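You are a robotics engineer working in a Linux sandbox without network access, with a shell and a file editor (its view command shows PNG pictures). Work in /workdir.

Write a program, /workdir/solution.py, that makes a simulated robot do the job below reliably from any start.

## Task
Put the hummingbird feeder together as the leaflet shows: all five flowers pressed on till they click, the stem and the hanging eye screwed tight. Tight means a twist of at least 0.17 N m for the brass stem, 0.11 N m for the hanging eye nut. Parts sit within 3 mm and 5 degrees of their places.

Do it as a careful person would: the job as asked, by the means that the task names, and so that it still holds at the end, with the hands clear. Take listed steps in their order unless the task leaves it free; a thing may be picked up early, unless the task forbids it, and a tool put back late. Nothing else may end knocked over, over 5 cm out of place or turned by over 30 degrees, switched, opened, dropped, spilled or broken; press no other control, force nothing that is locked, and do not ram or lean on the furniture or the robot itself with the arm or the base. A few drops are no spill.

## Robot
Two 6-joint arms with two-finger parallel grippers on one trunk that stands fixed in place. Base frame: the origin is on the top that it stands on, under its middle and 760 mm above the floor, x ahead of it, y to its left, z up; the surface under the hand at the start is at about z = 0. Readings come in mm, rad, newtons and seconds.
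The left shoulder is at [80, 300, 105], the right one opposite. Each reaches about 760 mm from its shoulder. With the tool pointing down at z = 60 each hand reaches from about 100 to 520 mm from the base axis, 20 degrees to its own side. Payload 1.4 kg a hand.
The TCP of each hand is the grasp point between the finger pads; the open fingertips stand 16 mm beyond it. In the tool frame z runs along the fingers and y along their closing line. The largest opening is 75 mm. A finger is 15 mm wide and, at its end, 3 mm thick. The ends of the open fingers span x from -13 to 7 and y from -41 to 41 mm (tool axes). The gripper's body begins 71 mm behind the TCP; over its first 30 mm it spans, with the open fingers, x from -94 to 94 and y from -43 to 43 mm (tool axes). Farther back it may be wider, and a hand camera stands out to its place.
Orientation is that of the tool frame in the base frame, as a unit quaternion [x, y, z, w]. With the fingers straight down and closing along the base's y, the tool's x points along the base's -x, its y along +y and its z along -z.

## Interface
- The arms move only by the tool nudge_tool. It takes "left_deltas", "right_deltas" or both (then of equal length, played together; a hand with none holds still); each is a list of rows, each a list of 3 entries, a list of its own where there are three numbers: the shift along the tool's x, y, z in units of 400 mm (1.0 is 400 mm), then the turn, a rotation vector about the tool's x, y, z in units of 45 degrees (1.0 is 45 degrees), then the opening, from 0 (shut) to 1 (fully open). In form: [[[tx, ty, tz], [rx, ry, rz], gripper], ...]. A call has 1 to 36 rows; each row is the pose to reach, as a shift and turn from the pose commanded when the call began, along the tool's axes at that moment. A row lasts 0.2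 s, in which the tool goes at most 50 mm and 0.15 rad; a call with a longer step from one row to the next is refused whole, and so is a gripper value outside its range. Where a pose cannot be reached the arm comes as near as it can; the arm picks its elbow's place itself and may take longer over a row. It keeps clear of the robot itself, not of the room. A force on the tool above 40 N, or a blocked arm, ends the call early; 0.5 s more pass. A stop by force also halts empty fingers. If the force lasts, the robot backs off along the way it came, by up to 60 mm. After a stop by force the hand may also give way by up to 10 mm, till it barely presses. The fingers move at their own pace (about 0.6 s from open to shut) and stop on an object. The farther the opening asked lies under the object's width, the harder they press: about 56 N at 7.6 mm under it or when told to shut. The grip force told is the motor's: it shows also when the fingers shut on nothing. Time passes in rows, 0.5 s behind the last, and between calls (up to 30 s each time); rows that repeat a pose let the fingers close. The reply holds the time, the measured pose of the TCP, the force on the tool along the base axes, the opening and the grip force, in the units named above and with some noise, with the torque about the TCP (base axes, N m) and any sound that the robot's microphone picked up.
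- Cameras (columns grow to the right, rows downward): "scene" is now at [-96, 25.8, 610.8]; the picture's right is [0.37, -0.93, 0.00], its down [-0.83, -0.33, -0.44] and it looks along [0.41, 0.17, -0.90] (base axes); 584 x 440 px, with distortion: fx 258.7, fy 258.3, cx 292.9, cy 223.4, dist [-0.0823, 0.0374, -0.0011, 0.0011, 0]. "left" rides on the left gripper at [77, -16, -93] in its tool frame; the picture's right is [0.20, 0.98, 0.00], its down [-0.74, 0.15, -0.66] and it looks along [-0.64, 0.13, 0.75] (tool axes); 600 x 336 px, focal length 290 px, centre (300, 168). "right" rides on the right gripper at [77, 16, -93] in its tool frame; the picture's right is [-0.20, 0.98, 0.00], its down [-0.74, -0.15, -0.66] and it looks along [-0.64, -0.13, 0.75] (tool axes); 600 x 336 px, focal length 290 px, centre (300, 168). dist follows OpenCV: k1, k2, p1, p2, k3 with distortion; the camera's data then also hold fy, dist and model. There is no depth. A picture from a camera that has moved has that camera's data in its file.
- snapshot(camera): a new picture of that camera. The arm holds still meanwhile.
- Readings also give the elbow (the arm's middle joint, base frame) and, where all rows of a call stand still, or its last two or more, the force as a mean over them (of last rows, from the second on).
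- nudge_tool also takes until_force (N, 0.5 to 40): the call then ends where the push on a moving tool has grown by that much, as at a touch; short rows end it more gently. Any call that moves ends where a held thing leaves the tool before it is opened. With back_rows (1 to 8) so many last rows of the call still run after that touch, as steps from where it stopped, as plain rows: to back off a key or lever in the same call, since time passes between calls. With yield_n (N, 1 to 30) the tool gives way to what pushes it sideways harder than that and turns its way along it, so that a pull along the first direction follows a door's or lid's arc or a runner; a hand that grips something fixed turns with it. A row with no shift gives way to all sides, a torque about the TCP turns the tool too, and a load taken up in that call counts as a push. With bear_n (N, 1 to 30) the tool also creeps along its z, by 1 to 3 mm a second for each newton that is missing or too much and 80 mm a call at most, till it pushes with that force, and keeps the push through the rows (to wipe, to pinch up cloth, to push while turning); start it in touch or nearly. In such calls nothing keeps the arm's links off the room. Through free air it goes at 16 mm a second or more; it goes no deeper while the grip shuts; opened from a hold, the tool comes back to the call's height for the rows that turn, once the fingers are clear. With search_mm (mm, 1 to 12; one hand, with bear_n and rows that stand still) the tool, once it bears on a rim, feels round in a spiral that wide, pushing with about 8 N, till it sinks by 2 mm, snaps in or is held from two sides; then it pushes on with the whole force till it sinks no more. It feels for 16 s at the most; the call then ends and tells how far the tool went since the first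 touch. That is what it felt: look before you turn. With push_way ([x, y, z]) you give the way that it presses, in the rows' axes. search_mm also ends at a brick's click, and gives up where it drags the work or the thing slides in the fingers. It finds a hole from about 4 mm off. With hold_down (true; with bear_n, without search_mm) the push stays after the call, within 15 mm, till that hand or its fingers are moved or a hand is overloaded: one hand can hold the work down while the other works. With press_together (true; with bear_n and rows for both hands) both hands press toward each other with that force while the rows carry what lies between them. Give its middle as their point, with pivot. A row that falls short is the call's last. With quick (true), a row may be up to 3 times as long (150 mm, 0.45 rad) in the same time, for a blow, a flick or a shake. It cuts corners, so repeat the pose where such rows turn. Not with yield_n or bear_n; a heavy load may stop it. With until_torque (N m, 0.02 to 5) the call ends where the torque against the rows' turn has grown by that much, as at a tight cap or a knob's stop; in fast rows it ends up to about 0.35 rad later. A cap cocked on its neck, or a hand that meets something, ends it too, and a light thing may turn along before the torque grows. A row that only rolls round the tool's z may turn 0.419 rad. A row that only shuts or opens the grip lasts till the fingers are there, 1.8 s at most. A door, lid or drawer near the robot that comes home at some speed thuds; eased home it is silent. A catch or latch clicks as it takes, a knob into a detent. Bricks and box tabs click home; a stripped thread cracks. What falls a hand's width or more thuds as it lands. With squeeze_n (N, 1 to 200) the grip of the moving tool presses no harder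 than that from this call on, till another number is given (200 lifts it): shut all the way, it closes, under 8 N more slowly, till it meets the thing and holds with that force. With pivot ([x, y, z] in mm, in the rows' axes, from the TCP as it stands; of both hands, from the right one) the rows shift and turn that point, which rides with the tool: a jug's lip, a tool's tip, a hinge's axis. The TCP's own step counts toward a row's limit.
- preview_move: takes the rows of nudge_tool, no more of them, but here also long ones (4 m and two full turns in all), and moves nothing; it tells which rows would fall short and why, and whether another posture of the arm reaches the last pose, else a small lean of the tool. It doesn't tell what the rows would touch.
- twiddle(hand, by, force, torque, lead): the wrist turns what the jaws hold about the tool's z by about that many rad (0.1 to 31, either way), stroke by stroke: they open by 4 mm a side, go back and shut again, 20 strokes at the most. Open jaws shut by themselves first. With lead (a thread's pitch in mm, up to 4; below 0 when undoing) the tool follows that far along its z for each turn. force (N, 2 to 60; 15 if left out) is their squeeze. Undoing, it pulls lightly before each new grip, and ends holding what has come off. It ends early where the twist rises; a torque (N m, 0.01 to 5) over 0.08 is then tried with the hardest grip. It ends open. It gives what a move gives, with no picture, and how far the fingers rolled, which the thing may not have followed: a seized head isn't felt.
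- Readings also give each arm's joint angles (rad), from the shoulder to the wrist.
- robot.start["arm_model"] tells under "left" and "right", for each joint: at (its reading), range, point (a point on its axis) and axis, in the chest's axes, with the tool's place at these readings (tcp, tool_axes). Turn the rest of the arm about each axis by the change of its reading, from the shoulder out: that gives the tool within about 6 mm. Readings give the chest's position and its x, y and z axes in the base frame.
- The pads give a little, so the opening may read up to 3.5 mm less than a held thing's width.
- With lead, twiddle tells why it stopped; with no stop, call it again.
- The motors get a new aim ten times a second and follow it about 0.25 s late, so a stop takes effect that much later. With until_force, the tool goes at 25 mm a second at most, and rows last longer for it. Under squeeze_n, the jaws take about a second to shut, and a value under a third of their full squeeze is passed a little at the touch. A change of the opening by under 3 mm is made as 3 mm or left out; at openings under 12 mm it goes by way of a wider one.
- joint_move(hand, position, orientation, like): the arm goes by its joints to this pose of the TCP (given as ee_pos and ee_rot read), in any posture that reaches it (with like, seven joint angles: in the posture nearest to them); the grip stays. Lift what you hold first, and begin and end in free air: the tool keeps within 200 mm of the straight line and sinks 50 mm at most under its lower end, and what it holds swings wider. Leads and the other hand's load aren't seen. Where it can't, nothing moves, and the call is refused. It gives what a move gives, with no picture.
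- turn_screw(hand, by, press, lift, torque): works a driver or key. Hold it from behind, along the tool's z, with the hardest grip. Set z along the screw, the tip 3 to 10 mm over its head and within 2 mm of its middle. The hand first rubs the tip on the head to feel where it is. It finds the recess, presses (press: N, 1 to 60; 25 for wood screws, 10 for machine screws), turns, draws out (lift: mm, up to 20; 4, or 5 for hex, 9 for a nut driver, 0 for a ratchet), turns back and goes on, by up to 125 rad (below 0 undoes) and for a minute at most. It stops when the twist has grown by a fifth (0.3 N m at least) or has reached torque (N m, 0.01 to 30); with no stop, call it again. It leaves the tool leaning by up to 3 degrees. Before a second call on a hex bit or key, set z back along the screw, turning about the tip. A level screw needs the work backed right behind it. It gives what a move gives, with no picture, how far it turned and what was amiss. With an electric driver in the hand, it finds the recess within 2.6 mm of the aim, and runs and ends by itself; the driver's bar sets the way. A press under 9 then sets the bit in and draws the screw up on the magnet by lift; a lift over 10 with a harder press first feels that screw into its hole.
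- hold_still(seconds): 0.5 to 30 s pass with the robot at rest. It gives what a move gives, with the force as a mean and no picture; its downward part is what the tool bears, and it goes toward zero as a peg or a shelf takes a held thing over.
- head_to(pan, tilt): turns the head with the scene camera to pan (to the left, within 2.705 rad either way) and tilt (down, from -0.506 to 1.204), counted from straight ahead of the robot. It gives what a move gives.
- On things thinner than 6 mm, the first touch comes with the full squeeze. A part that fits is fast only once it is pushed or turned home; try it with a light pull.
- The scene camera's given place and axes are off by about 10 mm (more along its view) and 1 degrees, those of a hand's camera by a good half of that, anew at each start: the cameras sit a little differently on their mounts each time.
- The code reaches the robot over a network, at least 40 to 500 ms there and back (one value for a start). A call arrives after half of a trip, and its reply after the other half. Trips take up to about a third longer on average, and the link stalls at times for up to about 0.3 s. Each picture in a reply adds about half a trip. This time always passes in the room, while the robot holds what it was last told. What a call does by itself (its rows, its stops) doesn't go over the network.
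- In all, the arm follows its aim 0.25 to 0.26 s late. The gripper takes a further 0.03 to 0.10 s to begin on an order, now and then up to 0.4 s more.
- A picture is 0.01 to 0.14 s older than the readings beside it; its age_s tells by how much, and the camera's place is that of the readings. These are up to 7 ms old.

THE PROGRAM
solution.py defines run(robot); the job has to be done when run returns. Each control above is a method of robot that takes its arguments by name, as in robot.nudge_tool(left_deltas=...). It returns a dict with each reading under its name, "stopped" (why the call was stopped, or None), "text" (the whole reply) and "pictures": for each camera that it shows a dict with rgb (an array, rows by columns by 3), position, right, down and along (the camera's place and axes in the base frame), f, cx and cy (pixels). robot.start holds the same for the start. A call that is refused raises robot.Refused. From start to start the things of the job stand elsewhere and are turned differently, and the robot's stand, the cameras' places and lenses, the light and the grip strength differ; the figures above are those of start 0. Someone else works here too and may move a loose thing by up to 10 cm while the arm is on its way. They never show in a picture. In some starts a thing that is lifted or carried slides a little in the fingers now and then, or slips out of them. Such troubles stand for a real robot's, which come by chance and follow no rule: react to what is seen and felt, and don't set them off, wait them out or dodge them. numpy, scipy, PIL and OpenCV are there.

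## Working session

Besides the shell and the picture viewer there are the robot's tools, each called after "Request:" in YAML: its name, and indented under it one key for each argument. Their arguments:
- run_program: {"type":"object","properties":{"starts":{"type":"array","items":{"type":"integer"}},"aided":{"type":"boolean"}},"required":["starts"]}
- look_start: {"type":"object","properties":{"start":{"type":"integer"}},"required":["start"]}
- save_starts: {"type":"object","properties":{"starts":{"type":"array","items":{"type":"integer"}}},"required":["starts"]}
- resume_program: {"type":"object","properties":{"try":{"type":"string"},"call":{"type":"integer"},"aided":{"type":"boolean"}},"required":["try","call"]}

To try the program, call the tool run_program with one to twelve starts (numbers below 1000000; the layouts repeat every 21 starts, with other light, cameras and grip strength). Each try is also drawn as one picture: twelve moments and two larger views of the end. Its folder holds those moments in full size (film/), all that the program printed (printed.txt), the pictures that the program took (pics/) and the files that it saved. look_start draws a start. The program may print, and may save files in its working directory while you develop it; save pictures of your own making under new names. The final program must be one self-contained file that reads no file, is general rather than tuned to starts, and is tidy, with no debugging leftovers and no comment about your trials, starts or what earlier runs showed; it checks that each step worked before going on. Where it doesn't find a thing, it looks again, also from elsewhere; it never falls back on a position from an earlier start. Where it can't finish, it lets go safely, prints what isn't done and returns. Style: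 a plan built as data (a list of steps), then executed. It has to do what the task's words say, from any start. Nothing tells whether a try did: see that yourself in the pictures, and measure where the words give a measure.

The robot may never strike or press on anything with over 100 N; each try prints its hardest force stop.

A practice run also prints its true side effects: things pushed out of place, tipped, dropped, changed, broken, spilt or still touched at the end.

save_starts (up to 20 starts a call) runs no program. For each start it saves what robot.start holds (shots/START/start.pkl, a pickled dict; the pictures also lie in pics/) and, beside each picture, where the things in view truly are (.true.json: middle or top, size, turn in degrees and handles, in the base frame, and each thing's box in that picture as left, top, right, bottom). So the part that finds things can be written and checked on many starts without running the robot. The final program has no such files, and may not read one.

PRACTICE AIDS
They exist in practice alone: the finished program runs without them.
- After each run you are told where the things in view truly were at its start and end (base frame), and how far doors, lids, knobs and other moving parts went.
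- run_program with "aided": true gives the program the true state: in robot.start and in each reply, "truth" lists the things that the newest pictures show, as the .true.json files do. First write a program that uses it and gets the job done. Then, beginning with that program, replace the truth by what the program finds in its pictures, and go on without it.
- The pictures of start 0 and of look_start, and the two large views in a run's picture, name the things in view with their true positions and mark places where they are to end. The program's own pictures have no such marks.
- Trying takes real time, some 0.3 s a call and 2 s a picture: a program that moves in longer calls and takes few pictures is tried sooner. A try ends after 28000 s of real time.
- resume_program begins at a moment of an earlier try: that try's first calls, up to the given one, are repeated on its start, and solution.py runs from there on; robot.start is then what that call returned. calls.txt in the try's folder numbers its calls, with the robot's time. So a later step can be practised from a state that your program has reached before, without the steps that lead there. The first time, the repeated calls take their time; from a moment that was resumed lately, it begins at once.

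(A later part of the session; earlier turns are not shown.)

```bash
cd /workdir; ls; ls src tools runs; wc -l src/* tools/*; cat src/a_base.py src/b_arm.py
```

```text
old
pics
runs
shots
solution.py
src
start0
tools
view
runs:
002_start1
004_start7
005_start7
006_start7
007_start12
007_start7
008_start7
009_start7
010_start7
011_start7
012_start10
012_start11
012_start12
012_start7
013_start7
014_start7
015_start7
016_start7
017_start7
018_start7
019_start7
020_start7
021_start7
022_start7
023_start7
024_start7
025_start7
026_start7

src:
a_base.py
b_arm.py
c_vision.py
d_calib.py
e_shapes.py

tools:
__pycache__
ba1.py
ba2.py
ba3.py
ba4.py
ba5.py
dev.py
exp.py
feat.py
fing.py
fing2.py
harness.py
kin.py
logs.py
mont.py
overview.py
    116 src/a_base.py
    211 src/b_arm.py
    162 src/c_vision.py
    110 src/d_calib.py
    159 src/e_shapes.py
      0 tools/__pycache__
     51 tools/ba1.py
     46 tools/ba2.py
     27 tools/ba3.py
     45 tools/ba4.py
     22 tools/ba5.py
     44 tools/dev.py
     83 tools/exp.py
     42 tools/feat.py
     29 tools/fing.py
     78 tools/fing2.py
     23 tools/harness.py
     44 tools/kin.py
     27 tools/logs.py
     14 tools/mont.py
     24 tools/overview.py
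   1357 total
"""Puts the hummingbird feeder together with the left arm, guided by its hand camera.

The arm first calibrates itself on the parts it sees. Each part is then found by its outline,
picked up, measured in the fingers against its seat in one picture, and set on, pressed or screwed.
"""
from dataclasses import dataclass, field
from functools import lru_cache

import cv2
import numpy as np
from scipy import ndimage as ndi
from scipy.spatial import ConvexHull
from scipy.spatial.transform import Rotation

# ---------------------------------------------------------------- geometry (mm, degrees)

UP = np.array([0.0, 0.0, 1.0])


def unit(v):
    v = np.asarray(v, float)
    return v / np.maximum(np.linalg.norm(v, axis=-1, keepdims=True), 1e-12)


def spin(axis, degrees):
    return cv2.Rodrigues(np.radians(degrees) * np.asarray(axis, float))[0]


def rotvec(matrix):
    return Rotation.from_matrix(matrix).as_rotvec()


def pose(rotation=np.eye(3), position=(0, 0, 0)):
    out = np.eye(4)
    out[:3, :3], out[:3, 3] = rotation, position
    return out


def inverse(t):
    return pose(t[:3, :3].T, -t[:3, :3].T @ t[:3, 3])


def carry(t, points):
    return np.asarray(points, float) @ t[:3, :3].T + t[:3, 3]


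def shifted(t, offset):
    return pose(t[:3, :3], t[:3, 3] + offset)


def turned(t, axis, degrees, about):
    r = spin(axis, degrees)
    return pose(r, about - r @ about) @ t


def angle_between(a, b):
    return np.arccos(np.clip((np.trace(a[:3, :3].T @ b[:3, :3]) - 1) / 2, -1, 1))


def between(a, b, share):
    w = rotvec(a[:3, :3].T @ b[:3, :3])
    return pose(a[:3, :3] @ spin(np.degrees(w), share), a[:3, 3] + share * (b[:3, 3] - a[:3, 3]))


def heading(degrees):
    return np.array([np.cos(np.radians(degrees)), np.sin(np.radians(degrees)), 0.0])


def bearing(v):
    return np.degrees(np.arctan2(v[1], v[0]))


def wrap(degrees):
    return (degrees + 180) % 360 - 180


def lean_of(t):
    return np.degrees(np.arccos(np.clip(t[2, 2], -1, 1)))


def righted(t, lean=0.0):
    """The motion about its own origin that leaves a thing with this lean."""
    axis = np.cross(t[:3, 2], UP) if abs(t[2, 2]) < 1 - 1e-9 else t[:3, 1]
    return turned(np.eye(4), unit(axis), lean_of(t) - lean, t[:3, 3])


def hand_rotation(azimuth, tilt, lean=0.0):
    """Camera facing along the azimuth, fingers tilted forward from straight down."""
    down = np.diag([-1.0, 1.0, -1.0])
    return spin(UP, azimuth) @ spin([0, 1, 0], -tilt) @ spin([1, 0, 0], lean) @ down


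def solve(residuals, x, scale, rounds=10):
    """Robust least squares; returns the solution and its residuals."""
    def cost(r):
        return np.log1p((r / scale) ** 2).sum()

    x = np.array(x, float)
    r = residuals(x)
    for _ in range(rounds):
        jac = np.stack([(residuals(x + 1e-4 * e) - r) / 1e-4 for e in np.eye(len(x))], 1)
        weighted = jac / (1 + (r / scale) ** 2)[:, None]
        step = np.linalg.solve(weighted.T @ jac + 1e-9 * np.eye(len(x)), weighted.T @ r)
        for share in (1, 0.4, 0.1):
            trial = residuals(x - share * step)
            if cost(trial) < cost(r):
                break
        else:
            break
        gain = cost(r) - cost(trial)
        x, r = x - share * step, trial
        if gain < 1e-4 * cost(r):
            break
    return x, r


# ---------------------------------------------------------------- the arm

JOINTS = [0, 1, 3, 4, 5, 6]
FRICTION_LAG = np.array([5, 8, 9, 6.5, 6, 7.5]) * 1e-3
STIFFNESS = np.array([80, 80, 80, 10, 10, 10])
SHAKE = (2.4, -2.2, 2, -1.8, 1.6, -1.4, 1.3, -1.2, 1.1, -1, 0.9, -0.8, 0.7, -0.5, 0)
SHAKE_WAY = np.array([1, 1, -1, 1, 1, 1])
FULL_OPENING = 75.0
TIP = 14.6
CAMERA_MOUNT = pose(Rotation.from_matrix(np.array(
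    [[0.2028, 0.9792, 0], [-0.7383, 0.153, -0.6569], [-0.6433, 0.133, 0.754]]).T).as_matrix(),
    [77.4, -15.9, -92.6])
FOCAL, CENTRE = 290.2, np.array([299.5, 167.5])

# What calibration finds: offsets of joints 2 to 6, the base's height, the camera's shift and turn.
OFFSETS, HEIGHT, CAMERA = slice(0, 5), 5, slice(6, 12)
ERROR_SPREAD = np.array([1.0, 1.5, 3, 3, 3, 5, 4, 4, 7, 0.6, 0.6, 0.6])
JOINT_PLAY = np.radians([0.15, 0.05, 0.05, 0.1, 0.18, 0.1])


class Trouble(Exception):
    """A step did not go as it should."""


class Camera:
    def __init__(self, tool, error):
        e = error[CAMERA]
        self.pose = tool @ CAMERA_MOUNT @ pose(spin(e[3:6], 1), e[:3])
        self.position = self.pose[:3, 3]

    def local(self, points):
        return (np.asarray(points, float) - self.position) @ self.pose[:3, :3]

    def project(self, points):
        p = self.local(points)
        return CENTRE + FOCAL * p[..., :2] / np.maximum(p[..., 2:], 1.0)

    def rays(self, pixels):
        p = (np.asarray(pixels, float) - CENTRE) / FOCAL
        return np.concatenate([p, np.ones_like(p[..., :1])], -1) @ self.pose[:3, :3].T

    def at_height(self, pixels, z):
        rays = self.rays(pixels)
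        reach = (z - self.position[2]) / np.minimum(rays[..., 2], -1e-3)
        return self.position + rays * reach[..., None]


class Arm:
    """The left arm, moved by true poses: its calibration stands between them and the motors."""

    def __init__(self, robot):
        self.robot, self.reply = robot, robot.start
        model = robot.start["arm_model"]["left"]
        chest = np.array(robot.start["chest position"])
        self.rest = np.array(model["at"])[JOINTS]
        self.limits = np.array(model["range"])[JOINTS]
        self.points = np.array(model["point"])[JOINTS] + chest
        self.axes = unit(np.array(model["axis"])[JOINTS])
        self.home = pose(Rotation.from_matrix(np.array(model["tool_axes"]).T).as_matrix(),
                         np.array(model["tcp"]) + chest)
        self.error = np.zeros(len(ERROR_SPREAD))
        self.opening, self.clicks = FULL_OPENING, 0
        self.take_stock()

    def forward(self, q, jacobian=False):
        t, points, axes = np.eye(4), [], []
        for point, axis, angle in zip(self.points, self.axes, np.degrees(q - self.rest)):
            points.append(carry(t, point))
            axes.append(t[:3, :3] @ axis)
            r = spin(axis, angle)
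            t = t @ pose(r, point - r @ point)
        t = t @ self.home
        if jacobian:
            return t, np.vstack([np.cross(axes, t[:3, 3] - points).T, 200 * np.array(axes).T])
        return t

    def offsets(self, error):
        return np.radians(np.r_[0, error[OFFSETS]])

    def joints_for(self, target, near=None):
        """Joint readings at which the tool truly has this pose, or None if out of reach."""
        target = shifted(target, -self.error[HEIGHT] * UP)
        if near is None:
            q = self.rest.copy()
            q[0] = -np.radians(self.outward(target[:3, 3]))
        else:
            q = near + self.offsets(self.error)
        for _ in range(40):
            t, jac = self.forward(q, True)
            miss = np.r_[target[:3, 3] - t[:3, 3], 200 * rotvec(target[:3, :3] @ t[:3, :3].T)]
            if np.abs(miss).max() < 0.01:
                q = q - self.offsets(self.error)
                return q if self.leeway(q) > 0.03 else None
            step = np.linalg.solve(jac.T @ jac + 25 * np.eye(6), jac.T @ miss)
            q = q + step * min(1, 0.4 / np.abs(step).max())
        return None

    def leeway(self, q):
        return min((q - self.limits[:, 0]).min(), (self.limits[:, 1] - q).min())

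    def outward(self, point):
        return bearing(np.asarray(point)[:2] - self.points[0, :2])

    def joints(self):
        return np.array(self.reply["left_joint angles"])[JOINTS]

    def read_pose(self):
        return pose(self.forward(self.joints())[:3, :3], self.reply["left_ee_pos"])

    def correct(self, read, q, error=None):
        error = self.error if error is None else error
        true = self.forward(q + self.offsets(error)) @ inverse(self.forward(q)) @ read
        return shifted(true, error[HEIGHT] * UP)

    def pose_at(self, q):
        return shifted(self.forward(q + self.offsets(self.error)), self.error[HEIGHT] * UP)

    def where(self):
        return self.correct(self.read_pose(), self.joints())

    def width(self):
        return self.reply["left_opening"]

    def twist(self):
        """The clockwise twist in N m: the mean of the reading and of what the wrist's lag tells."""
        return (self.reply["left_moment"][2] + STIFFNESS[5] * (self.joints()[5] - self.aim[5])) / 2

    def take_stock(self):
        """Takes the place where the arm rests for the place it is told to be."""
        self.command, self.lead, self.push = self.read_pose(), np.zeros(6), 0.0
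        self.aim = self.joints()
        for _ in range(2):
            t, jac = self.forward(self.aim, True)
            self.aim = self.aim + np.linalg.pinv(jac) @ np.r_[self.command[:3, 3] - t[:3, 3], 0, 0, 0]

    def play(self, postures, **options):
        """Sends joint postures as rows of tool poses. Tells whether a stop that was asked for came."""
        poses = [self.command]
        for goal in map(self.forward, postures):
            last = poses[-1]
            count = int(max(np.linalg.norm(goal[:3, 3] - last[:3, 3]) / 45, angle_between(last, goal) / 0.14)) + 1
            poses += [between(last, goal, (i + 1) / count) for i in range(count)]
        for first in range(1, len(poses), 36):
            steps = [inverse(self.command) @ t for t in poses[first:first + 36]]
            rows = [[(s[:3, 3] / 400).tolist(), (rotvec(s[:3, :3]) / (np.pi / 4)).tolist(),
                     float(self.opening / FULL_OPENING)] for s in steps]
            self.reply = self.robot.nudge_tool(left_deltas=rows, **options)
            self.clicks += "snap" in self.reply["text"]
            if self.reply["stopped"]:
                self.take_stock()
                if "until_torque" in options and "torque" in self.reply["stopped"]:
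                    return True
                raise Trouble(self.reply["stopped"])
            self.command = self.command @ steps[-1]
        return False

    def track(self, waypoints, step=30.0, start=None):
        """Joint postures along straight lines through true poses, or None if out of reach."""
        q, postures = self.aim if start is None else start, []
        here = self.pose_at(q)
        for goal in waypoints:
            far = np.linalg.norm(goal[:3, 3] - here[:3, 3])
            count = int(max(far / step, angle_between(here, goal) / min(0.11, step / 120))) + 1
            for i in range(count):
                q = self.joints_for(between(here, goal, (i + 1) / count), q)
                if q is None:
                    return None
                postures.append(q)
            here = goal
        return postures + [q]

    def follow(self, postures, push=0.0, settle=False, **options):
        """Goes through postures, each joint led by its friction, and comes to push down with so many N.

        Settling shakes the friction off at the end.
        """
        rows = []
        for q, newtons in zip(postures, np.linspace(self.push, push, len(postures) + 1)[1:]):
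            self.lead = np.clip(self.lead + (q - self.aim) / 1e-3, -1, 1)
            self.aim = q
            rows.append(q + self.lead * FRICTION_LAG - newtons * self.forward(q, True)[1][2] / 1000 / STIFFNESS)
        if settle:
            rows += [self.aim + a * SHAKE_WAY * FRICTION_LAG for a in SHAKE]
        self.push = push
        stopped = self.play(rows, **options)
        if settle:
            self.take_stock()
        return stopped

    def move(self, *waypoints, step=30.0, **options):
        postures = self.track(waypoints, step)
        if postures is None:
            raise Trouble("a pose is out of reach")
        return self.follow(postures, **options)

    def press(self, newtons):
        self.follow([self.aim] * (2 + int(abs(newtons - self.push) / 3)), newtons)

    def grip(self, opening, **options):
        self.opening = min(opening, FULL_OPENING)
        row = [[0, 0, 0], [0, 0, 0], float(self.opening / FULL_OPENING)]
        self.reply = self.robot.nudge_tool(left_deltas=[row] * 3, **options)
        return self.width()

    def look(self):
        picture = self.robot.snapshot(camera="left")["pictures"]["left"]
        axes = np.array([picture["right"], picture["down"], picture["along"]]).T
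        camera = pose(Rotation.from_matrix(axes).as_matrix(), picture["position"])
        return View(self, picture["rgb"], camera @ inverse(CAMERA_MOUNT))

wc: tools/__pycache__: Is a directory
```

```bash
cd /workdir; cat src/c_vision.py src/d_calib.py
```

```text
# ---------------------------------------------------------------- pictures

# One finger in the tool frame, y counted from its pad: the edges that the camera sees, and its bulk.
FINGER = np.array([[6.18, 3.12, 14.61], [6.53, 7.57, -11.75], [7.0, 23.16, -50],
                   [6.18, 0, 14.61], [-5.92, 0, 14.61], [-47.68, 2.52, -31]])
FINGER_EDGES = ((0, 1, 8, 1), (1, 2, 10, 1), (3, 4, 3, -1), (4, 5, 14, -1))
FINGER_KNEE = [[6.5, 7.6, -11.8], [6.5, 0, -11.8], [-30, 1.4, -11.8], [-30, 7.6, -11.8]]
FINGER_BULK = (np.array([[6.2, 3.1, TIP], [6.2, 0, TIP], [-5.9, 0, TIP], [-5.9, 3.1, TIP]] + FINGER_KNEE),
               np.array(FINGER_KNEE + [[7, 31, -69], [7, 0, -69], [-82, 3, -69], [-82, 20, -69]]))
PALM = np.array([[x, y, z] for x in (-94, 10) for y in (-45, 45) for z in (-68, -100)])
SIZE = (336, 600)


def sample(image, pixels):
    p = np.asarray(pixels, np.float32)
    values = ndi.map_coordinates(image, [p[..., 1].ravel(), p[..., 0].ravel()], order=1, mode="nearest")
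    return values.reshape(p.shape[:-1])


def nearest(image, pixels):
    cols, rows = np.moveaxis(np.clip(np.rint(pixels), 0, [SIZE[1] - 1, SIZE[0] - 1]).astype(int), -1, 0)
    return image[rows, cols]


def covered(mask, pixels):
    return nearest(mask, pixels) > 0


def blur(image, sigma):
    return cv2.GaussianBlur(image.astype(np.float32), (0, 0), sigma)


def circle(radius, count=32):
    return radius * np.array([heading(a) for a in np.arange(count) * 360 / count])


def paint(pieces, camera, mask=None):
    """The pixels covered by convex pieces."""
    mask = np.zeros(SIZE, np.uint8) if mask is None else mask
    for piece in pieces:
        corners = np.clip(camera.project(piece), -3000, 3000)
        cv2.fillConvexPoly(mask, cv2.convexHull(np.rint(corners * 16).astype(np.int32)), 1, shift=4)
    return mask


def hand_pieces(width):
    return [(piece + [0, width / 2, 0]) * [1, side, 1] for piece in FINGER_BULK for side in (1, -1)] + [PALM]


def find_edges(image, pixels, normals, reach):
    """Where the image rises most steeply along each normal, and how steeply."""
    t = np.arange(-reach - 1, reach + 1.01, 0.5)
    v = sample(image, pixels[:, None] + normals[:, None] * t[None, :, None])
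    g = v[:, 2:] - v[:, :-2]
    g, t = 0.25 * g[:, :-2] + 0.5 * g[:, 1:-1] + 0.25 * g[:, 2:], t[2:-2]
    k, i = np.clip(g.argmax(1), 1, len(t) - 2), np.arange(len(pixels))
    a, b, c = g[i, k - 1], g[i, k], g[i, k + 1]
    at = t[k] + 0.5 * np.clip(0.5 * (a - c) / np.minimum(a - 2 * b + c, -1e-9), -0.5, 0.5)
    return pixels + normals * at[:, None], b * ((b >= a) & (b >= c))


class View:
    """A hand picture with the readings it was taken at. The grey fingers give its white balance."""

    def __init__(self, arm, rgb, read):
        self.arm, self.rgb, self.read = arm, rgb, read
        self.q, self.width = arm.joints(), arm.width()
        self.develop()

    def develop(self):
        hand = paint(hand_pieces(self.width), Camera(np.eye(4), self.arm.error))
        self.hidden = cv2.dilate(hand, np.ones((5, 5), np.uint8)) > 0
        grey = np.median(self.rgb[cv2.erode(hand, np.ones((25, 25), np.uint8)) > 0], axis=0) + 4
        r, g, b = np.moveaxis(blur(self.rgb, 0.6) * (grey.mean() / grey).astype(np.float32), 2, 0)
        self.ratio = {"red": np.log((r + 8) / (g + 8)), "yellow": np.log((g + 8) / (b + 8))}
        self.channels = r, g, b
        self.mask = {"red": (self.ratio["red"] > 0.55) & (self.ratio["yellow"] < 0.35),
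                     "yellow": self.ratio["yellow"] > 0.55}
        self.solid = {colour: ndi.binary_fill_holes(ndi.binary_closing(mask, iterations=2) | mask)
                      for colour, mask in self.mask.items()}

    def tool(self, error=None):
        return self.arm.correct(self.read, self.q, error)

    def camera(self, error=None):
        return Camera(self.tool(error), self.arm.error if error is None else error)

    def sees(self, pixels):
        inside = (np.abs(pixels - CENTRE) < CENTRE - 2).all(-1)
        return inside & ~covered(self.hidden, pixels)


def round_spots(view, image, within, z, radius, ring):
    """Level round spots at height z that are brighter than all round them: centres and contrasts."""
    camera = view.camera()
    bump = blur(image, 1.3) - blur(image, 4.0)
    rows, cols = np.nonzero((bump == ndi.maximum_filter(bump, 5)) & (bump > 0.03) & within)
    centres = camera.at_height(np.c_[cols, rows], z)
    centres = centres[np.linalg.norm(centres - camera.position, axis=1) < 450]
    grid = np.c_[np.mgrid[-1:1.01:0.125, -1:1.01:0.125].reshape(2, -1).T * ring, np.zeros(289)]
    grid = grid[np.linalg.norm(grid, axis=1) < ring]
    core, contrast = np.linalg.norm(grid, axis=1) < 0.6 * radius, np.zeros(0)
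    for _ in range(4 if len(centres) else 0):
        inner = sample(image, camera.project(centres[:, None] + grid))
        outer = sample(image, camera.project(centres[:, None] + circle(ring, 16)))
        level, peak = np.median(outer, axis=1), inner[:, core].mean(1)
        w = np.clip((inner - level[:, None]) / np.maximum(peak - level, 1e-3)[:, None] - 0.3, 0, 0.5) + 1e-9
        centres = centres + w @ grid / w.sum(1)[:, None]
        contrast = peak - np.sort(outer, axis=1)[:, -2]
    keep = []
    for i in np.argsort(-contrast):
        apart = all(np.linalg.norm(centres[i] - centres[j]) > ring for j in keep)
        if apart and view.sees(camera.project(centres[i] + circle(radius, 8))).all():
            keep.append(i)
    return centres[keep], contrast[keep]


# ---------------------------------------------------------------- marks on the parts

TRAY_FLOOR = 4.0
EYE_Z = 14.5
SPIGOT_Z, SPIGOT_RING = 20.5, 51.0


def flower_eyes(view, z):
    """Centres of orange discs at height z that have yellow petals all round."""
    yellow = view.mask["yellow"]
    centres, contrast = round_spots(view, view.ratio["red"], view.solid["yellow"], z, 4.4, 7.5)
    centres = centres[contrast > 0.2]
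    petals = view.camera().project(centres[:, None] + circle(11, 16))
    seen = view.sees(petals)
    return centres[(covered(yellow, petals) & seen).sum(1) > 0.85 * seen.sum(1)]


def dark_dots(view, z):
    """Centres and contrasts of dark dots on red at height z, such as the spigots' bores."""
    dark = -np.log(blur(view.rgb[..., 0], 0.5) + 20)
    dots, contrast = round_spots(view, dark, ndi.binary_erosion(view.solid["red"], iterations=2), z, 2.2, 3.9)
    return dots[contrast > 0.06], contrast[contrast > 0.06]


def spigot_dots(view, z, slack):
    """The dark dots at height z that make the cover's ring of five."""
    dots, contrast = dark_dots(view, z)
    best, found = 0, np.zeros((0, 3))
    for a in dots:
        for b in dots:
            for apart in (72, 144):
                chord = np.linalg.norm(b - a)
                if abs(chord / (2 * SPIGOT_RING * np.sin(np.radians(apart / 2))) - 1) > slack / 40:
                    continue
                centre = (a + b) / 2 + np.cross(UP, b - a) / 2 / np.tan(np.radians(apart / 2))
                ring = centre + np.array([spin(UP, 72 * k) @ (a - centre) for k in range(5)])
                gaps = np.linalg.norm(ring[:, None] - dots, axis=2)
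                hit = gaps.min(1) < slack
                on_red = covered(view.solid["red"], view.camera().project(centre + circle(35, 12))).mean()
                score = (np.minimum(contrast[gaps.argmin(1)], 0.3) + 0.3 - 0.1 * gaps.min(1) / slack)[hit].sum()
                if hit.sum() >= 3 and on_red > 0.5 and score > best:
                    best, found = score, dots[gaps.argmin(1)[hit]]
    return found


# ---------------------------------------------------------------- calibration

def finger_outline(width, camera):
    """Points on the open fingers' outline in the tool frame, their pixels and outward normals."""
    points, ways = [], []
    for side in (1, -1):
        corners = (FINGER + [0, width / 2, 0]) * [1, side, 1]
        for a, b, count, sense in FINGER_EDGES:
            share = (np.arange(count) + 0.8) / (count + 0.6)
            points.append(corners[a] + share[:, None] * (corners[b] - corners[a]))
            ways.append(np.tile((corners[b] - corners[a]) * side * sense, (count, 1)))
    points = np.concatenate(points)
    pixels = camera.project(points)
    along = unit(camera.project(points + 1e-3 * np.concatenate(ways)) - pixels)
    return points, pixels, np.c_[along[:, 1], -along[:, 0]]


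def finger_misfit(edges, error):
    miss = Camera(np.eye(4), error).project(edges[:, :3]) - edges[:, 3:5]
    return (miss * edges[:, 5:]).sum(1) * min(1, np.sqrt(40 / len(edges)))


def fit_mount(views):
    """Finds the camera's place on the hand from the fingers. Returns it and the edges used."""
    images = [np.log(blur(v.rgb[..., 0], 0.6) + 25) for v in views]
    soft = [blur(image, 1.5) for image in images[:4]]
    grid = np.mgrid[-14:14.1, -14:14.1].reshape(2, -1).T
    best, error = -np.inf, None
    for depth in range(-24, 25, 4):
        trial = np.zeros(len(ERROR_SPREAD))
        trial[CAMERA][2] = depth
        camera, total = Camera(np.eye(4), trial), 0
        for view, image in zip(views, soft):
            points, pixels, normals = finger_outline(view.width, camera)
            moved = pixels - grid[:, None] * FOCAL / camera.local(points)[None, :, 2:]
            rise = sample(image, moved + 2 * normals) - sample(image, moved - 2 * normals)
            total = total + np.clip(rise, -0.1, 0.25).sum(1)
        if total.max() > best:
            trial[CAMERA][:2] = grid[total.argmax()]
            best, error = total.max(), trial
    for reach in (6, 4, 2, 2):
        found = []
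        for view, image in zip(views, images):
            points, pixels, normals = finger_outline(view.width, Camera(np.eye(4), error))
            pixels, rise = find_edges(image, pixels, normals, reach)
            found.append(np.c_[points, pixels, normals][rise > 0.04])
        edges = np.concatenate(found)
        error, _ = solve(lambda e: np.r_[finger_misfit(edges, e), 0.3 * e / ERROR_SPREAD], error, 0.5, 5)
    return error, edges


def group(points, gate):
    """Labels points so that those of one height within the gate of a group's middle share a label."""
    labels, middles = np.zeros(len(points), int), []
    for i, p in enumerate(points):
        gaps = [np.linalg.norm((p - m) * [1, 1, 100]) for m in middles]
        if not gaps or min(gaps) > gate:
            labels[i] = len(middles)
            middles.append(p)
        else:
            labels[i] = np.argmin(gaps)
            middles[labels[i]] = points[:i + 1][labels[:i + 1] == labels[i]].mean(0)
    return labels, np.array(middles)


def whitening(view, points, noise):
    """Weights for a view's pixel errors that allow for the play in the arm's joints."""
    camera, tcp = view.camera(), view.tool()[:3, 3]
    _, jac = view.arm.forward(view.q, True)
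    moves = [camera.project(points + play * (j[:3] + np.cross(j[3:] / 200, points - tcp))) - camera.project(points)
             for j, play in zip(jac.T, JOINT_PLAY)]
    moves = np.reshape(moves, (6, -1))
    values, vectors = np.linalg.eigh(moves.T @ moves + noise ** 2 * np.eye(2 * len(points)))
    return vectors / np.sqrt(values) @ vectors.T


def calibrate(arm, views):
    """Finds the errors with which flower eyes and spigot dots stay put from view to view.

    Returns how many sightings agree with that.
    """
    arm.error, edges = fit_mount(views)
    count = len(arm.error)
    for gate, noise in ((22, 1.5), (8, 0.3), (4, 0.1)):
        seen = []
        for view in views:
            view.develop()
            points = np.r_[flower_eyes(view, TRAY_FLOOR + EYE_Z), spigot_dots(view, SPIGOT_Z, min(gate, 7))]
            if len(points):
                seen.append((view, points, view.camera().project(points), whitening(view, points, noise)))
        if len(seen) < 3:
            return 0
        labels, marks = group(np.concatenate([s[1] for s in seen]), gate)
        labels = np.split(labels, np.cumsum([len(s[1]) for s in seen])[:-1])
        pairs = {(a, b) for own in labels for a in own for b in own if a < b and min(marks[[a, b], 2]) > SPIGOT_Z - 1}
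        a, b = np.array(sorted(pairs), int).reshape(-1, 2).T
        chords = 2 * SPIGOT_RING * np.sin(np.radians(np.where(np.linalg.norm(marks[a] - marks[b], axis=1) < 78, 36, 72)))

        def residuals(x):
            error, places = x[:count], np.c_[x[count:].reshape(-1, 2), marks[:, 2]]
            misses = [weights @ (view.camera(error).project(places[own]) - pixels).ravel()
                      for (view, _, pixels, weights), own in zip(seen, labels)]
            return np.r_[np.concatenate(misses), (np.linalg.norm(places[a] - places[b], axis=1) - chords) / noise,
                         finger_misfit(edges, error) / 0.25, error / ERROR_SPREAD]

        x, r = solve(residuals, np.r_[arm.error, marks[:, :2].ravel()], 4.0, 8)
        arm.error, labels = x[:count], np.concatenate(labels)
    return ((np.abs(r[:2 * len(labels)]).reshape(-1, 2).max(1) < 3.5) & (np.bincount(labels)[labels] > 1)).sum()
```

```bash
cd /workdir; cat src/e_shapes.py; cat tools/harness.py tools/logs.py tools/exp.py
```

```text
# ---------------------------------------------------------------- the parts' shapes

def lathe(*rings):
    """A convex turned piece from (height, radius) pairs."""
    return np.concatenate([circle(r, 72 if r > 40 else 24) + h * UP for h, r in rings])


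def hoop(height, radius, wire):
    """An upright ring in the plane y = 0, as short convex pieces."""
    ball = np.r_[circle(wire, 8), circle(wire, 8)[:, [0, 2, 1]], circle(wire, 8)[:, [2, 0, 1]]]
    nodes = circle(radius, 12)[:, [0, 2, 1]] + height * UP
    return [np.r_[ball + a, ball + b] for a, b in zip(nodes, np.roll(nodes, 1, 0))]


@dataclass
class Shape:
    """Layers of one colour each, the foremost first, and the round marks on them."""
    layers: list
    period: float = 0.0
    dots: np.ndarray = field(default_factory=lambda: np.zeros((0, 3)))
    eyes: np.ndarray = field(default_factory=lambda: np.zeros((0, 3)))

    def pieces(self, t=np.eye(4)):
        return [carry(t, piece) for _, pieces in self.layers for piece in pieces]


SHAPES = {
    "basin": Shape([("yellow", [lathe((38, 3.7), (69, 3.7))]), ("red", [lathe((3, 11.5), (36.7, 11.5))])]),
    "cover": Shape([("red", [lathe((0, 79.1), (8.1, 79.1), (11.5, 76.3)), lathe((11, 14.3), (30, 14.3))])],
                   72, dots=circle(SPIGOT_RING, 5) + SPIGOT_Z * UP),
    "flower": Shape([("yellow", [lathe((0, 10.3), (14, 10.3))]
                      + [lathe((14, 6.7), (16.6, 6.7)) + p for p in circle(9.95, 6)])], 60, eyes=EYE_Z * UP[None]),
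    "stem": Shape([("yellow", [lathe((0, 12.4), (14.6, 12.4), (19.6, 5.6)), lathe((19, 4.75), (52, 4.75)),
                               lathe((51.6, 4.75), (55.3, 10.9), (59.5, 10.9)), lathe((59, 2.8), (97.6, 2.8))])]),
    "cup": Shape([("red", [lathe((0, 17.3), (5.9, 21.6), (9, 22.4), (24.5, 22.8)), lathe((20, 7.5), (27.5, 7.5))])]),
    "nut": Shape([("yellow", [lathe((0, 11.75), (12.3, 11.75), (16, 3))] + hoop(27, 10.9, 1.9))], 180),
}


# ---------------------------------------------------------------- fitting shapes to pictures

def outline(view, camera, shape, t, screens=()):
    """For each layer: its colour, the visible points of its outline and their inward normals."""
    front, layers = paint(screens, camera), []
    for colour, pieces in shape.layers:
        pieces = [carry(t, piece) for piece in pieces]
        points, normals = [], []
        for piece in pieces:
            pixels = camera.project(piece)
            hull = cv2.convexHull(pixels.astype(np.float32), returnPoints=False)[:, 0]
            hull = np.r_[hull, hull[0]]
            sides = np.diff(pixels[hull], axis=0)
            length = np.r_[0, np.cumsum(np.linalg.norm(sides, axis=1))]
            at = np.arange(0.5, length[-1], max(2.0, length[-1] / 160))
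            points.append(np.stack([np.interp(at, length, piece[hull, i]) for i in range(3)], 1))
            normals.append(unit(sides[np.searchsorted(length, at) - 1, ::-1]) * [-1, 1])
        points, normals = np.concatenate(points), np.concatenate(normals)
        pixels = camera.project(points)
        keep = ~covered(front, pixels + 2 * normals) & view.sees(pixels - normals) & view.sees(pixels + normals)
        front = paint(pieces, camera, front)
        keep &= ~covered(front, pixels - 2 * normals)
        layers.append((colour, points[keep], normals[keep]))
    return layers


def colour_edges(view, colour, pixels, normals, reach):
    """Where the colour sets in along each normal, and whether it does so clearly."""
    rough, rise = find_edges(view.ratio[colour], pixels, normals, reach)
    t = np.arange(-3, 3.01, 0.5)
    line = rough[:, None] + normals[:, None] * t[None, :, None]
    profile = np.stack([sample(channel, line) for channel in view.channels], -1)
    level = np.einsum("ntc,nc->nt", profile, unit(profile[:, -3] - profile[:, 2]))
    weight = np.maximum(np.diff(level, axis=1)[:, 2:-2], 0) ** 3 + 1e-9
    edges = rough + normals * (weight @ (t[2:-3] + 0.25) / weight.sum(1))[:, None]
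    return edges, (rise > 0.04) & (sample(view.ratio[colour], edges + 1.5 * normals) > 0.3)


def slide(views, shape, guess, reach, ways=np.eye(3)[:2], screens=()):
    """Shifts a shape to where its colours are most plainly inside its outline. Gives that and a score."""
    steps = np.linspace(-reach, reach, 2 * int(min(reach / 1.3, 12)) + 1)
    grid = np.stack(np.meshgrid(steps, steps), -1).reshape(-1, 2) @ ways
    score = -1e-3 * np.linalg.norm(grid, axis=1)
    for view in views:
        camera = view.camera()
        for colour, points, normals in outline(view, camera, shape, guess, screens):
            pixels = camera.project(points[::2] + grid[:, None])
            inner, outer = (nearest(view.ratio[colour], pixels + gap * normals[::2]) for gap in (2, -2))
            score = score + (np.clip(inner - outer, -0.1, 0.35) - 0.15).sum(1)
    return shifted(guess, grid[score.argmax()]), score.max()


def sight_marks(view, shape, t, screens):
    """The shape's marks that are in sight, as (sort, index, pixel), and its pose turned to match them."""
    camera, seen = view.camera(), []
    front = paint(screens, camera)
    for sort, marks in (("dot", shape.dots), ("eye", shape.eyes)):
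        if len(marks) and lean_of(t) < 20:
            z = carry(t, marks)[:, 2].mean()
            pixels = camera.project(dark_dots(view, z)[0] if sort == "dot" else flower_eyes(view, z))
            for pixel in pixels[~covered(front, pixels)]:
                eye, ray = carry(inverse(t), camera.position), camera.rays(pixel) @ t[:3, :3]
                point = eye + ray * (marks[0, 2] - eye[2]) / ray[2]
                if abs(np.linalg.norm(point[:2]) - np.linalg.norm(marks[0, :2])) < 4:
                    seen.append((sort, marks, point, pixel))
    if seen and len(shape.dots):
        phases = np.array([5 * bearing(point) for _, _, point, _ in seen])
        t = t @ pose(spin(UP, turn := wrap(phases[(np.abs(wrap(phases - phases[:, None])) < 25).sum(1).argmax()]) / 5))
        seen = [(sort, marks, spin(UP, -turn) @ point, pixel) for sort, marks, point, pixel in seen]
    gaps = [np.linalg.norm(marks - point, axis=1) for _, marks, point, _ in seen]
    return [(s[0], g.argmin(), s[3]) for s, g in zip(seen, gaps) if g.min() < 5], t


@dataclass
class Fit:
    pose: np.ndarray
    support: float = 0.0
    marks: list = field(default_factory=list)


def fit(view, shape, t, spread, pivot=np.zeros(3), axes=np.eye(3), screens=()):
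    """Moves a shape till its outline lies on the view's colour edges and its marks on those seen.

    The spread tells how far its pivot may be off along and about the axes (0: not at all).
    The support is the share of the outline that has an edge.
    """
    spread, camera, marks = np.array(spread, float), view.camera(), []
    free, pivot = np.nonzero(spread)[0], carry(t, pivot)

    def change(x):
        full = np.zeros(6)
        full[free] = x
        return shifted(turned(np.eye(4), axes @ full[3:], 1, pivot), axes @ full[:3])

    x = np.zeros(len(free))
    for stage, reach in enumerate((4, 3, 2, 2)):
        if stage == 2:
            marks, now = sight_marks(view, shape, change(x) @ t, screens)
            t = inverse(change(x)) @ now
        now, found, total = change(x) @ t, [np.zeros((0, 7))], 0
        for colour, points, normals in outline(view, camera, shape, now, screens):
            edges, good = colour_edges(view, colour, camera.project(points), normals, reach)
            found.append(np.c_[carry(inverse(now), points), edges, normals][good])
            total += len(points)
        count = sum(map(len, found))
        if count < 12:
            return Fit(t)
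        for sort, index, pixel in marks:
            point = (shape.dots if sort == "dot" else shape.eyes)[index]
            found.append(np.tile([np.r_[point, pixel, way] for way in np.eye(2)], (12, 1)))
        found = np.concatenate(found)

        def residuals(x):
            miss = camera.project(carry(change(x) @ t, found[:, :3])) - found[:, 3:5]
            return np.r_[(miss * found[:, 5:]).sum(1), x / spread[free]]

        x, r = solve(residuals, x, 0.3 * reach, 5)
    return Fit(change(x) @ t, (np.abs(r[:count]) < 1.2).sum() / total, marks)


"""dev harness: logging robot + loader of the concatenated sources"""
import sys,glob,pickle,types,time,traceback,numpy as np
np.set_printoptions(suppress=True,linewidth=200,precision=2)
def source(upto='z'):
    return ''.join(open(f).read() for f in sorted(glob.glob('/workdir/src/[a-z]_*.py')) if f.split('/')[-1][0]<=upto)
def build():
    m=types.ModuleType('feeder'); sys.modules['feeder']=m
    for f in sorted(glob.glob('/workdir/src/[a-z]_*.py')): exec(compile(open(f).read(),f,'exec'),m.__dict__)
    return m
KEYS=('time:','left_','right_','chest','head pan','left joints allow','right joints allow','truth')
def extra(r): return ' | '.join(l for l in r['text'].split('\n') if l.strip() and not l.startswith(KEYS))[:500]
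class Logged:
    def __init__(s,robot): s._r=robot; s.start=robot.start; s.Refused=robot.Refused; s.log=[]; s.n=0; s.last=robot.start
    def __getstate__(s): return {'n':s.n}
    def __getattr__(s,name):
        if name.startswith('_'): raise AttributeError(name)
        def call(**kw):
            s.n+=1
            r=getattr(s._r,name)(**kw); s.last=r
            s.log.append(dict(n=s.n,name=name,kw=kw,r={k:v for k,v in r.items() if k!='pictures'})); return r
        return call
def dump(name,obj): pickle.dump(obj,open(name,'wb'))
def get(run,name,start='*'): return pickle.load(open(glob.glob(f'/workdir/runs/{run:03d}_start{start}/{name}')[0],'rb'))
import pickle,glob,numpy as np,cv2
np.set_printoptions(suppress=True,linewidth=200)
def load(n):
    f=glob.glob(f'/workdir/runs/{n:03d}_*/log.pkl')[0]; return pickle.load(open(f,'rb'))
def snaps(L):
    out=[];last=L[0]['r']
    for e in L:
        if 'left_ee_pos' in e['r']: last=e['r']
        if e['name']=='snapshot':
            h=e['kw']['camera']; out.append(dict(h=h,tag=e['tag'],pic=e['r']['pictures'][h],truth=e['r'].get('truth'),r=last))
    return out
def bright(im,g=0.65,k=1.15): return np.clip(255*k*(im/255.)**g,0,255).astype(np.uint8)
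def grid(ims,cols):
    h=max(i.shape[0] for i in ims); w=max(i.shape[1] for i in ims)
    ims=[cv2.copyMakeBorder(i,0,h-i.shape[0],0,w-i.shape[1],0) for i in ims]
    while len(ims)%cols: ims.append(np.zeros_like(ims[0]))
    return np.vstack([np.hstack(ims[i:i+cols]) for i in range(0,len(ims),cols)])
def save(f,im): cv2.imwrite('/workdir/view/'+f,im[:,:,::-1])
def load(n,start=None):
    f=glob.glob(f'/workdir/runs/{n:03d}_start{"*" if start is None else start}*/log.pkl')[0]; return pickle.load(open(f,'rb'))
def scatter(x,y,s=None,title='',ylim=None,size=(300,220)):
    im=np.full((size[1],size[0],3),255,np.uint8); x=np.array(x,float); y=np.array(y,float); lo,hi=ylim or (y.min(),y.max())
    X=30+(x-x.min())/(np.ptp(x)+1e-9)*(size[0]-40); f=lambda y:size[1]-20-(y-lo)/(hi-lo+1e-9)*(size[1]-40)
    cv2.line(im,(25,int(f(0))),(size[0],int(f(0))),(180,180,180))
    for i in range(len(x)): cv2.circle(im,(int(X[i]),int(f(y[i]))),2 if s is None else int(s[i]),(0,0,200),1)
    for t,p in ((title,(60,12)),('%.2f'%hi,(0,24)),('%.2f'%lo,(0,size[1]-20)),('%.2f'%x.min(),(20,size[1]-4)),('%.2f'%x.max(),(size[0]-40,size[1]-4))): cv2.putText(im,t,p,0,.4,(0,0,0))
    return im
import sys; sys.path.insert(0,'/workdir/tools')
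from harness import *
from logs import bright,grid,save
F=build(); globals().update({k:v for k,v in F.__dict__.items() if not k.startswith('__')})
class X:
    def __init__(s,robot):
        s.R=Logged(robot); s.arm=Arm(s.R); s.views=[]; s.true={}; s.note(robot.start); s.d={}
    @staticmethod
    def resume(robot,run,name,start='*'):
        s=get(run,name+'.ck',start); n=s.R.n; s.R=Logged(robot); s.R.n=n; s.arm.robot=s.R; s.views=[]; return s
    def ck(s,name):
        v,s.views=s.views,[]; dump(name+'.ck',s); s.views=v; print('ck',name,s.R.n)
    def note(s,r):
        for t in r.get('truth') or []:
            k=t['name'].split()[-1]
            if k=='port': s.true.setdefault('flowers',{})[tuple(t['centre'])]=t
            else: s.true[k]=t
    def aim(s,target,dist,az,tilt,lean=0,px=(300,95)):
        r=hand_rotation(az,tilt,lean); c=Camera(pose(r),s.arm.error)
        return pose(r,np.array(target)-c.position-dist*unit(c.rays(np.array(px,float))))
    def look(s,tag=''):
        v=s.arm.look(); v.tag=tag; v.truth=s.R.last.get('truth'); v.n=s.R.n; s.views.append(v); s.note(s.R.last); return v
    def shot(s,T,tag=''):
        if s.arm.joints_for(T) is None: print('unreachable',tag,T[:3,3]); return
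        s.arm.move(T,settle=True); return s.look(tag)
    def calib(s):
        arm=s.arm; arm.move(pose(hand_rotation(0,8),[330,290,150]))
        v=s.shot(pose(hand_rotation(-20,5),[220,240,160])); P=flower_eyes(v,18.5); tray=np.median(P[P[:,0]<450],0)
        v=s.shot(pose(hand_rotation(15,5),[240,360,160])); cov=spigot_dots(v,20.5,7)[1]
        for tg,L in ((cov,((190,-40,5,0),(170,40,0,0),(180,0,25,15))),(tray,((260,50,15,-10),(235,0,0,0),(250,-50,10,15),(270,-20,20,20)))):
            for dist,daz,tilt,lean in L: s.shot(s.aim(tg,dist,arm.outward(tg)+daz,tilt,lean))
        print('calib',calibrate(arm,s.views),arm.error)
        s.d['cover']=pose(np.eye(3),spigot_dots(s.views[3],20.5)[1]*[1,1,0]); s.off=s.d['cover'][:3,3]-np.r_[s.true['cover']['centre'][:2],0]
    def grasp(s,point,az,tilt,bite):
        r=hand_rotation(az,tilt); return pose(r,point-r[:,2]*(TIP-bite))
    def tr(s,k):
        for t in s.views[-1].truth:
            if t['name'].endswith(k): print('   true',k,t['centre'],'yaw',t['yaw'],'tilt',t['tilt'],t['foot_top_z'])
    def st(s,tag,goal=None):
        w=s.arm.where(); r=s.arm.reply
        print(tag,'at',w[:3,3],'' if goal is None else f'miss {w[:3,3]-goal[:3,3]}','w',r['left_opening'],'g',r['left_grip_force'],'F',r['left_ft_force'],'M',r['left_moment'],r['stopped'] or '',extra(r))
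    def save(s): dump('views.pkl',s.views); dump('log.pkl',s.R.log)
def overlay(v,items,zoom=None):
    im=bright(v.rgb).copy(); c=v.camera()
    for name,T in items:
        for col,pcs in SHAPES[name].items():
            for p in outline(v,c,[carry(T,p) for p in pcs])[1]: im[int(np.clip(round(p[1]),0,335)),int(np.clip(round(p[0]),0,599))]=(0,255,255)
    im=im[::-1,::-1].copy(); cv2.putText(im,f"{getattr(v,'n','')} {getattr(v,'tag','')}",(5,20),0,.6,(255,255,255)); return im
def sheet(run,sel=slice(None),cols=3,start='*',scale=1):
    V=get(run,'views.pkl',start); V=V[sel] if isinstance(sel,slice) else [V[i] for i in sel]
    save('a.png',cv2.resize(grid([overlay(v,getattr(v,'items',[])) for v in V],cols),None,fx=scale,fy=scale,interpolation=cv2.INTER_AREA))
def _ring_of(P,R=51.):
    best=None
    for a in P:
        for b in P:
            for apart in (72,144):
                ch=np.linalg.norm(b-a)
                if abs(ch/(2*R*np.sin(np.radians(apart/2)))-1)>0.1: continue
                c=(a+b)/2+np.cross(UP,b-a)/2/np.tan(np.radians(apart/2)); yaw=bearing(a-c)
                g=np.linalg.norm(spigots(c,yaw)[:,None]-P,axis=2); hit=g.min(1)<4
                if best is None or hit.sum()>best[0]: best=(hit.sum(),P[g.argmin(1)[hit]],np.nonzero(hit)[0])
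    n,dots,idx=best; model=spigots(np.zeros(3),0)[idx]; a,b=model-model.mean(0),dots-dots.mean(0)
    yaw=bearing([(a*b).sum(),np.cross(a,b)[:,2].sum()]); return dots.mean(0)-spin(UP,yaw)@model.mean(0),yaw,n
def zoom(v,items,k=4,pad=8,edges=True):
    c=v.camera(); P=[];E=[]
    for name,T in items:
        for col,pcs in SHAPES[name].items():
            _,p,n=outline(v,c,[carry(T,q) for q in pcs]); P.append(p)
            if len(p): e,g=colour_edges(v,col,p,n,2); E.append(e[g])
    P=np.concatenate(P); lo=np.maximum(P.min(0)-pad,0).astype(int); hi=np.minimum(P.max(0)+pad,[599,335]).astype(int)
    im=cv2.resize(bright(v.rgb,0.55,1.3)[lo[1]:hi[1]+1,lo[0]:hi[0]+1],None,fx=k,fy=k,interpolation=cv2.INTER_CUBIC)
    for pts,col in ((P,(0,255,255)),)+(((np.concatenate(E),(0,0,255)),) if edges else ()):
        for p in pts: cv2.circle(im,tuple(int(a) for a in (p-lo+.5)*k),1,col,-1)
    return im[::-1,::-1].copy()
def truths(x):
    x.look(); d={t['name'].split()[-1]:t for t in x.views[-1].truth}; x.views.pop(); return d
def measure(x,name,guess,spread=(3,3,2,0,0,0),reach=10,tag=''):
    v=x.look(tag); S=slide_shape([v],SHAPES[name],guess,reach) if reach else guess; S,sup,n=fit_shape([v],SHAPES[name],S,spread); v.items=[(name,S)]; v.sup=sup; return S
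def in_hand(x,name,H,pivot,tag=''):
    v=x.look(tag); w=v.tool(); S=slide_shape([v],SHAPES[name],w@H,6,w[:3,:3].T[:2]); S,sup,n=fit_shape([v],SHAPES[name],S,[2,1,2,0.1,1,10 if name=='nut' else 0],pivot=carry(S,pivot*UP),axes=w[:3,:3]); v.items=[(name,S)]; v.sup=sup
    return inverse(w)@S,S,v
def tline(v,*names):
    return ' '.join(f"{t['name'].split()[-1]} {t['centre']} t{t['tilt']} y{t['yaw']} z{t['foot_top_z'][0]}" for n in names for t in v.truth if t['name'].endswith(n))
```

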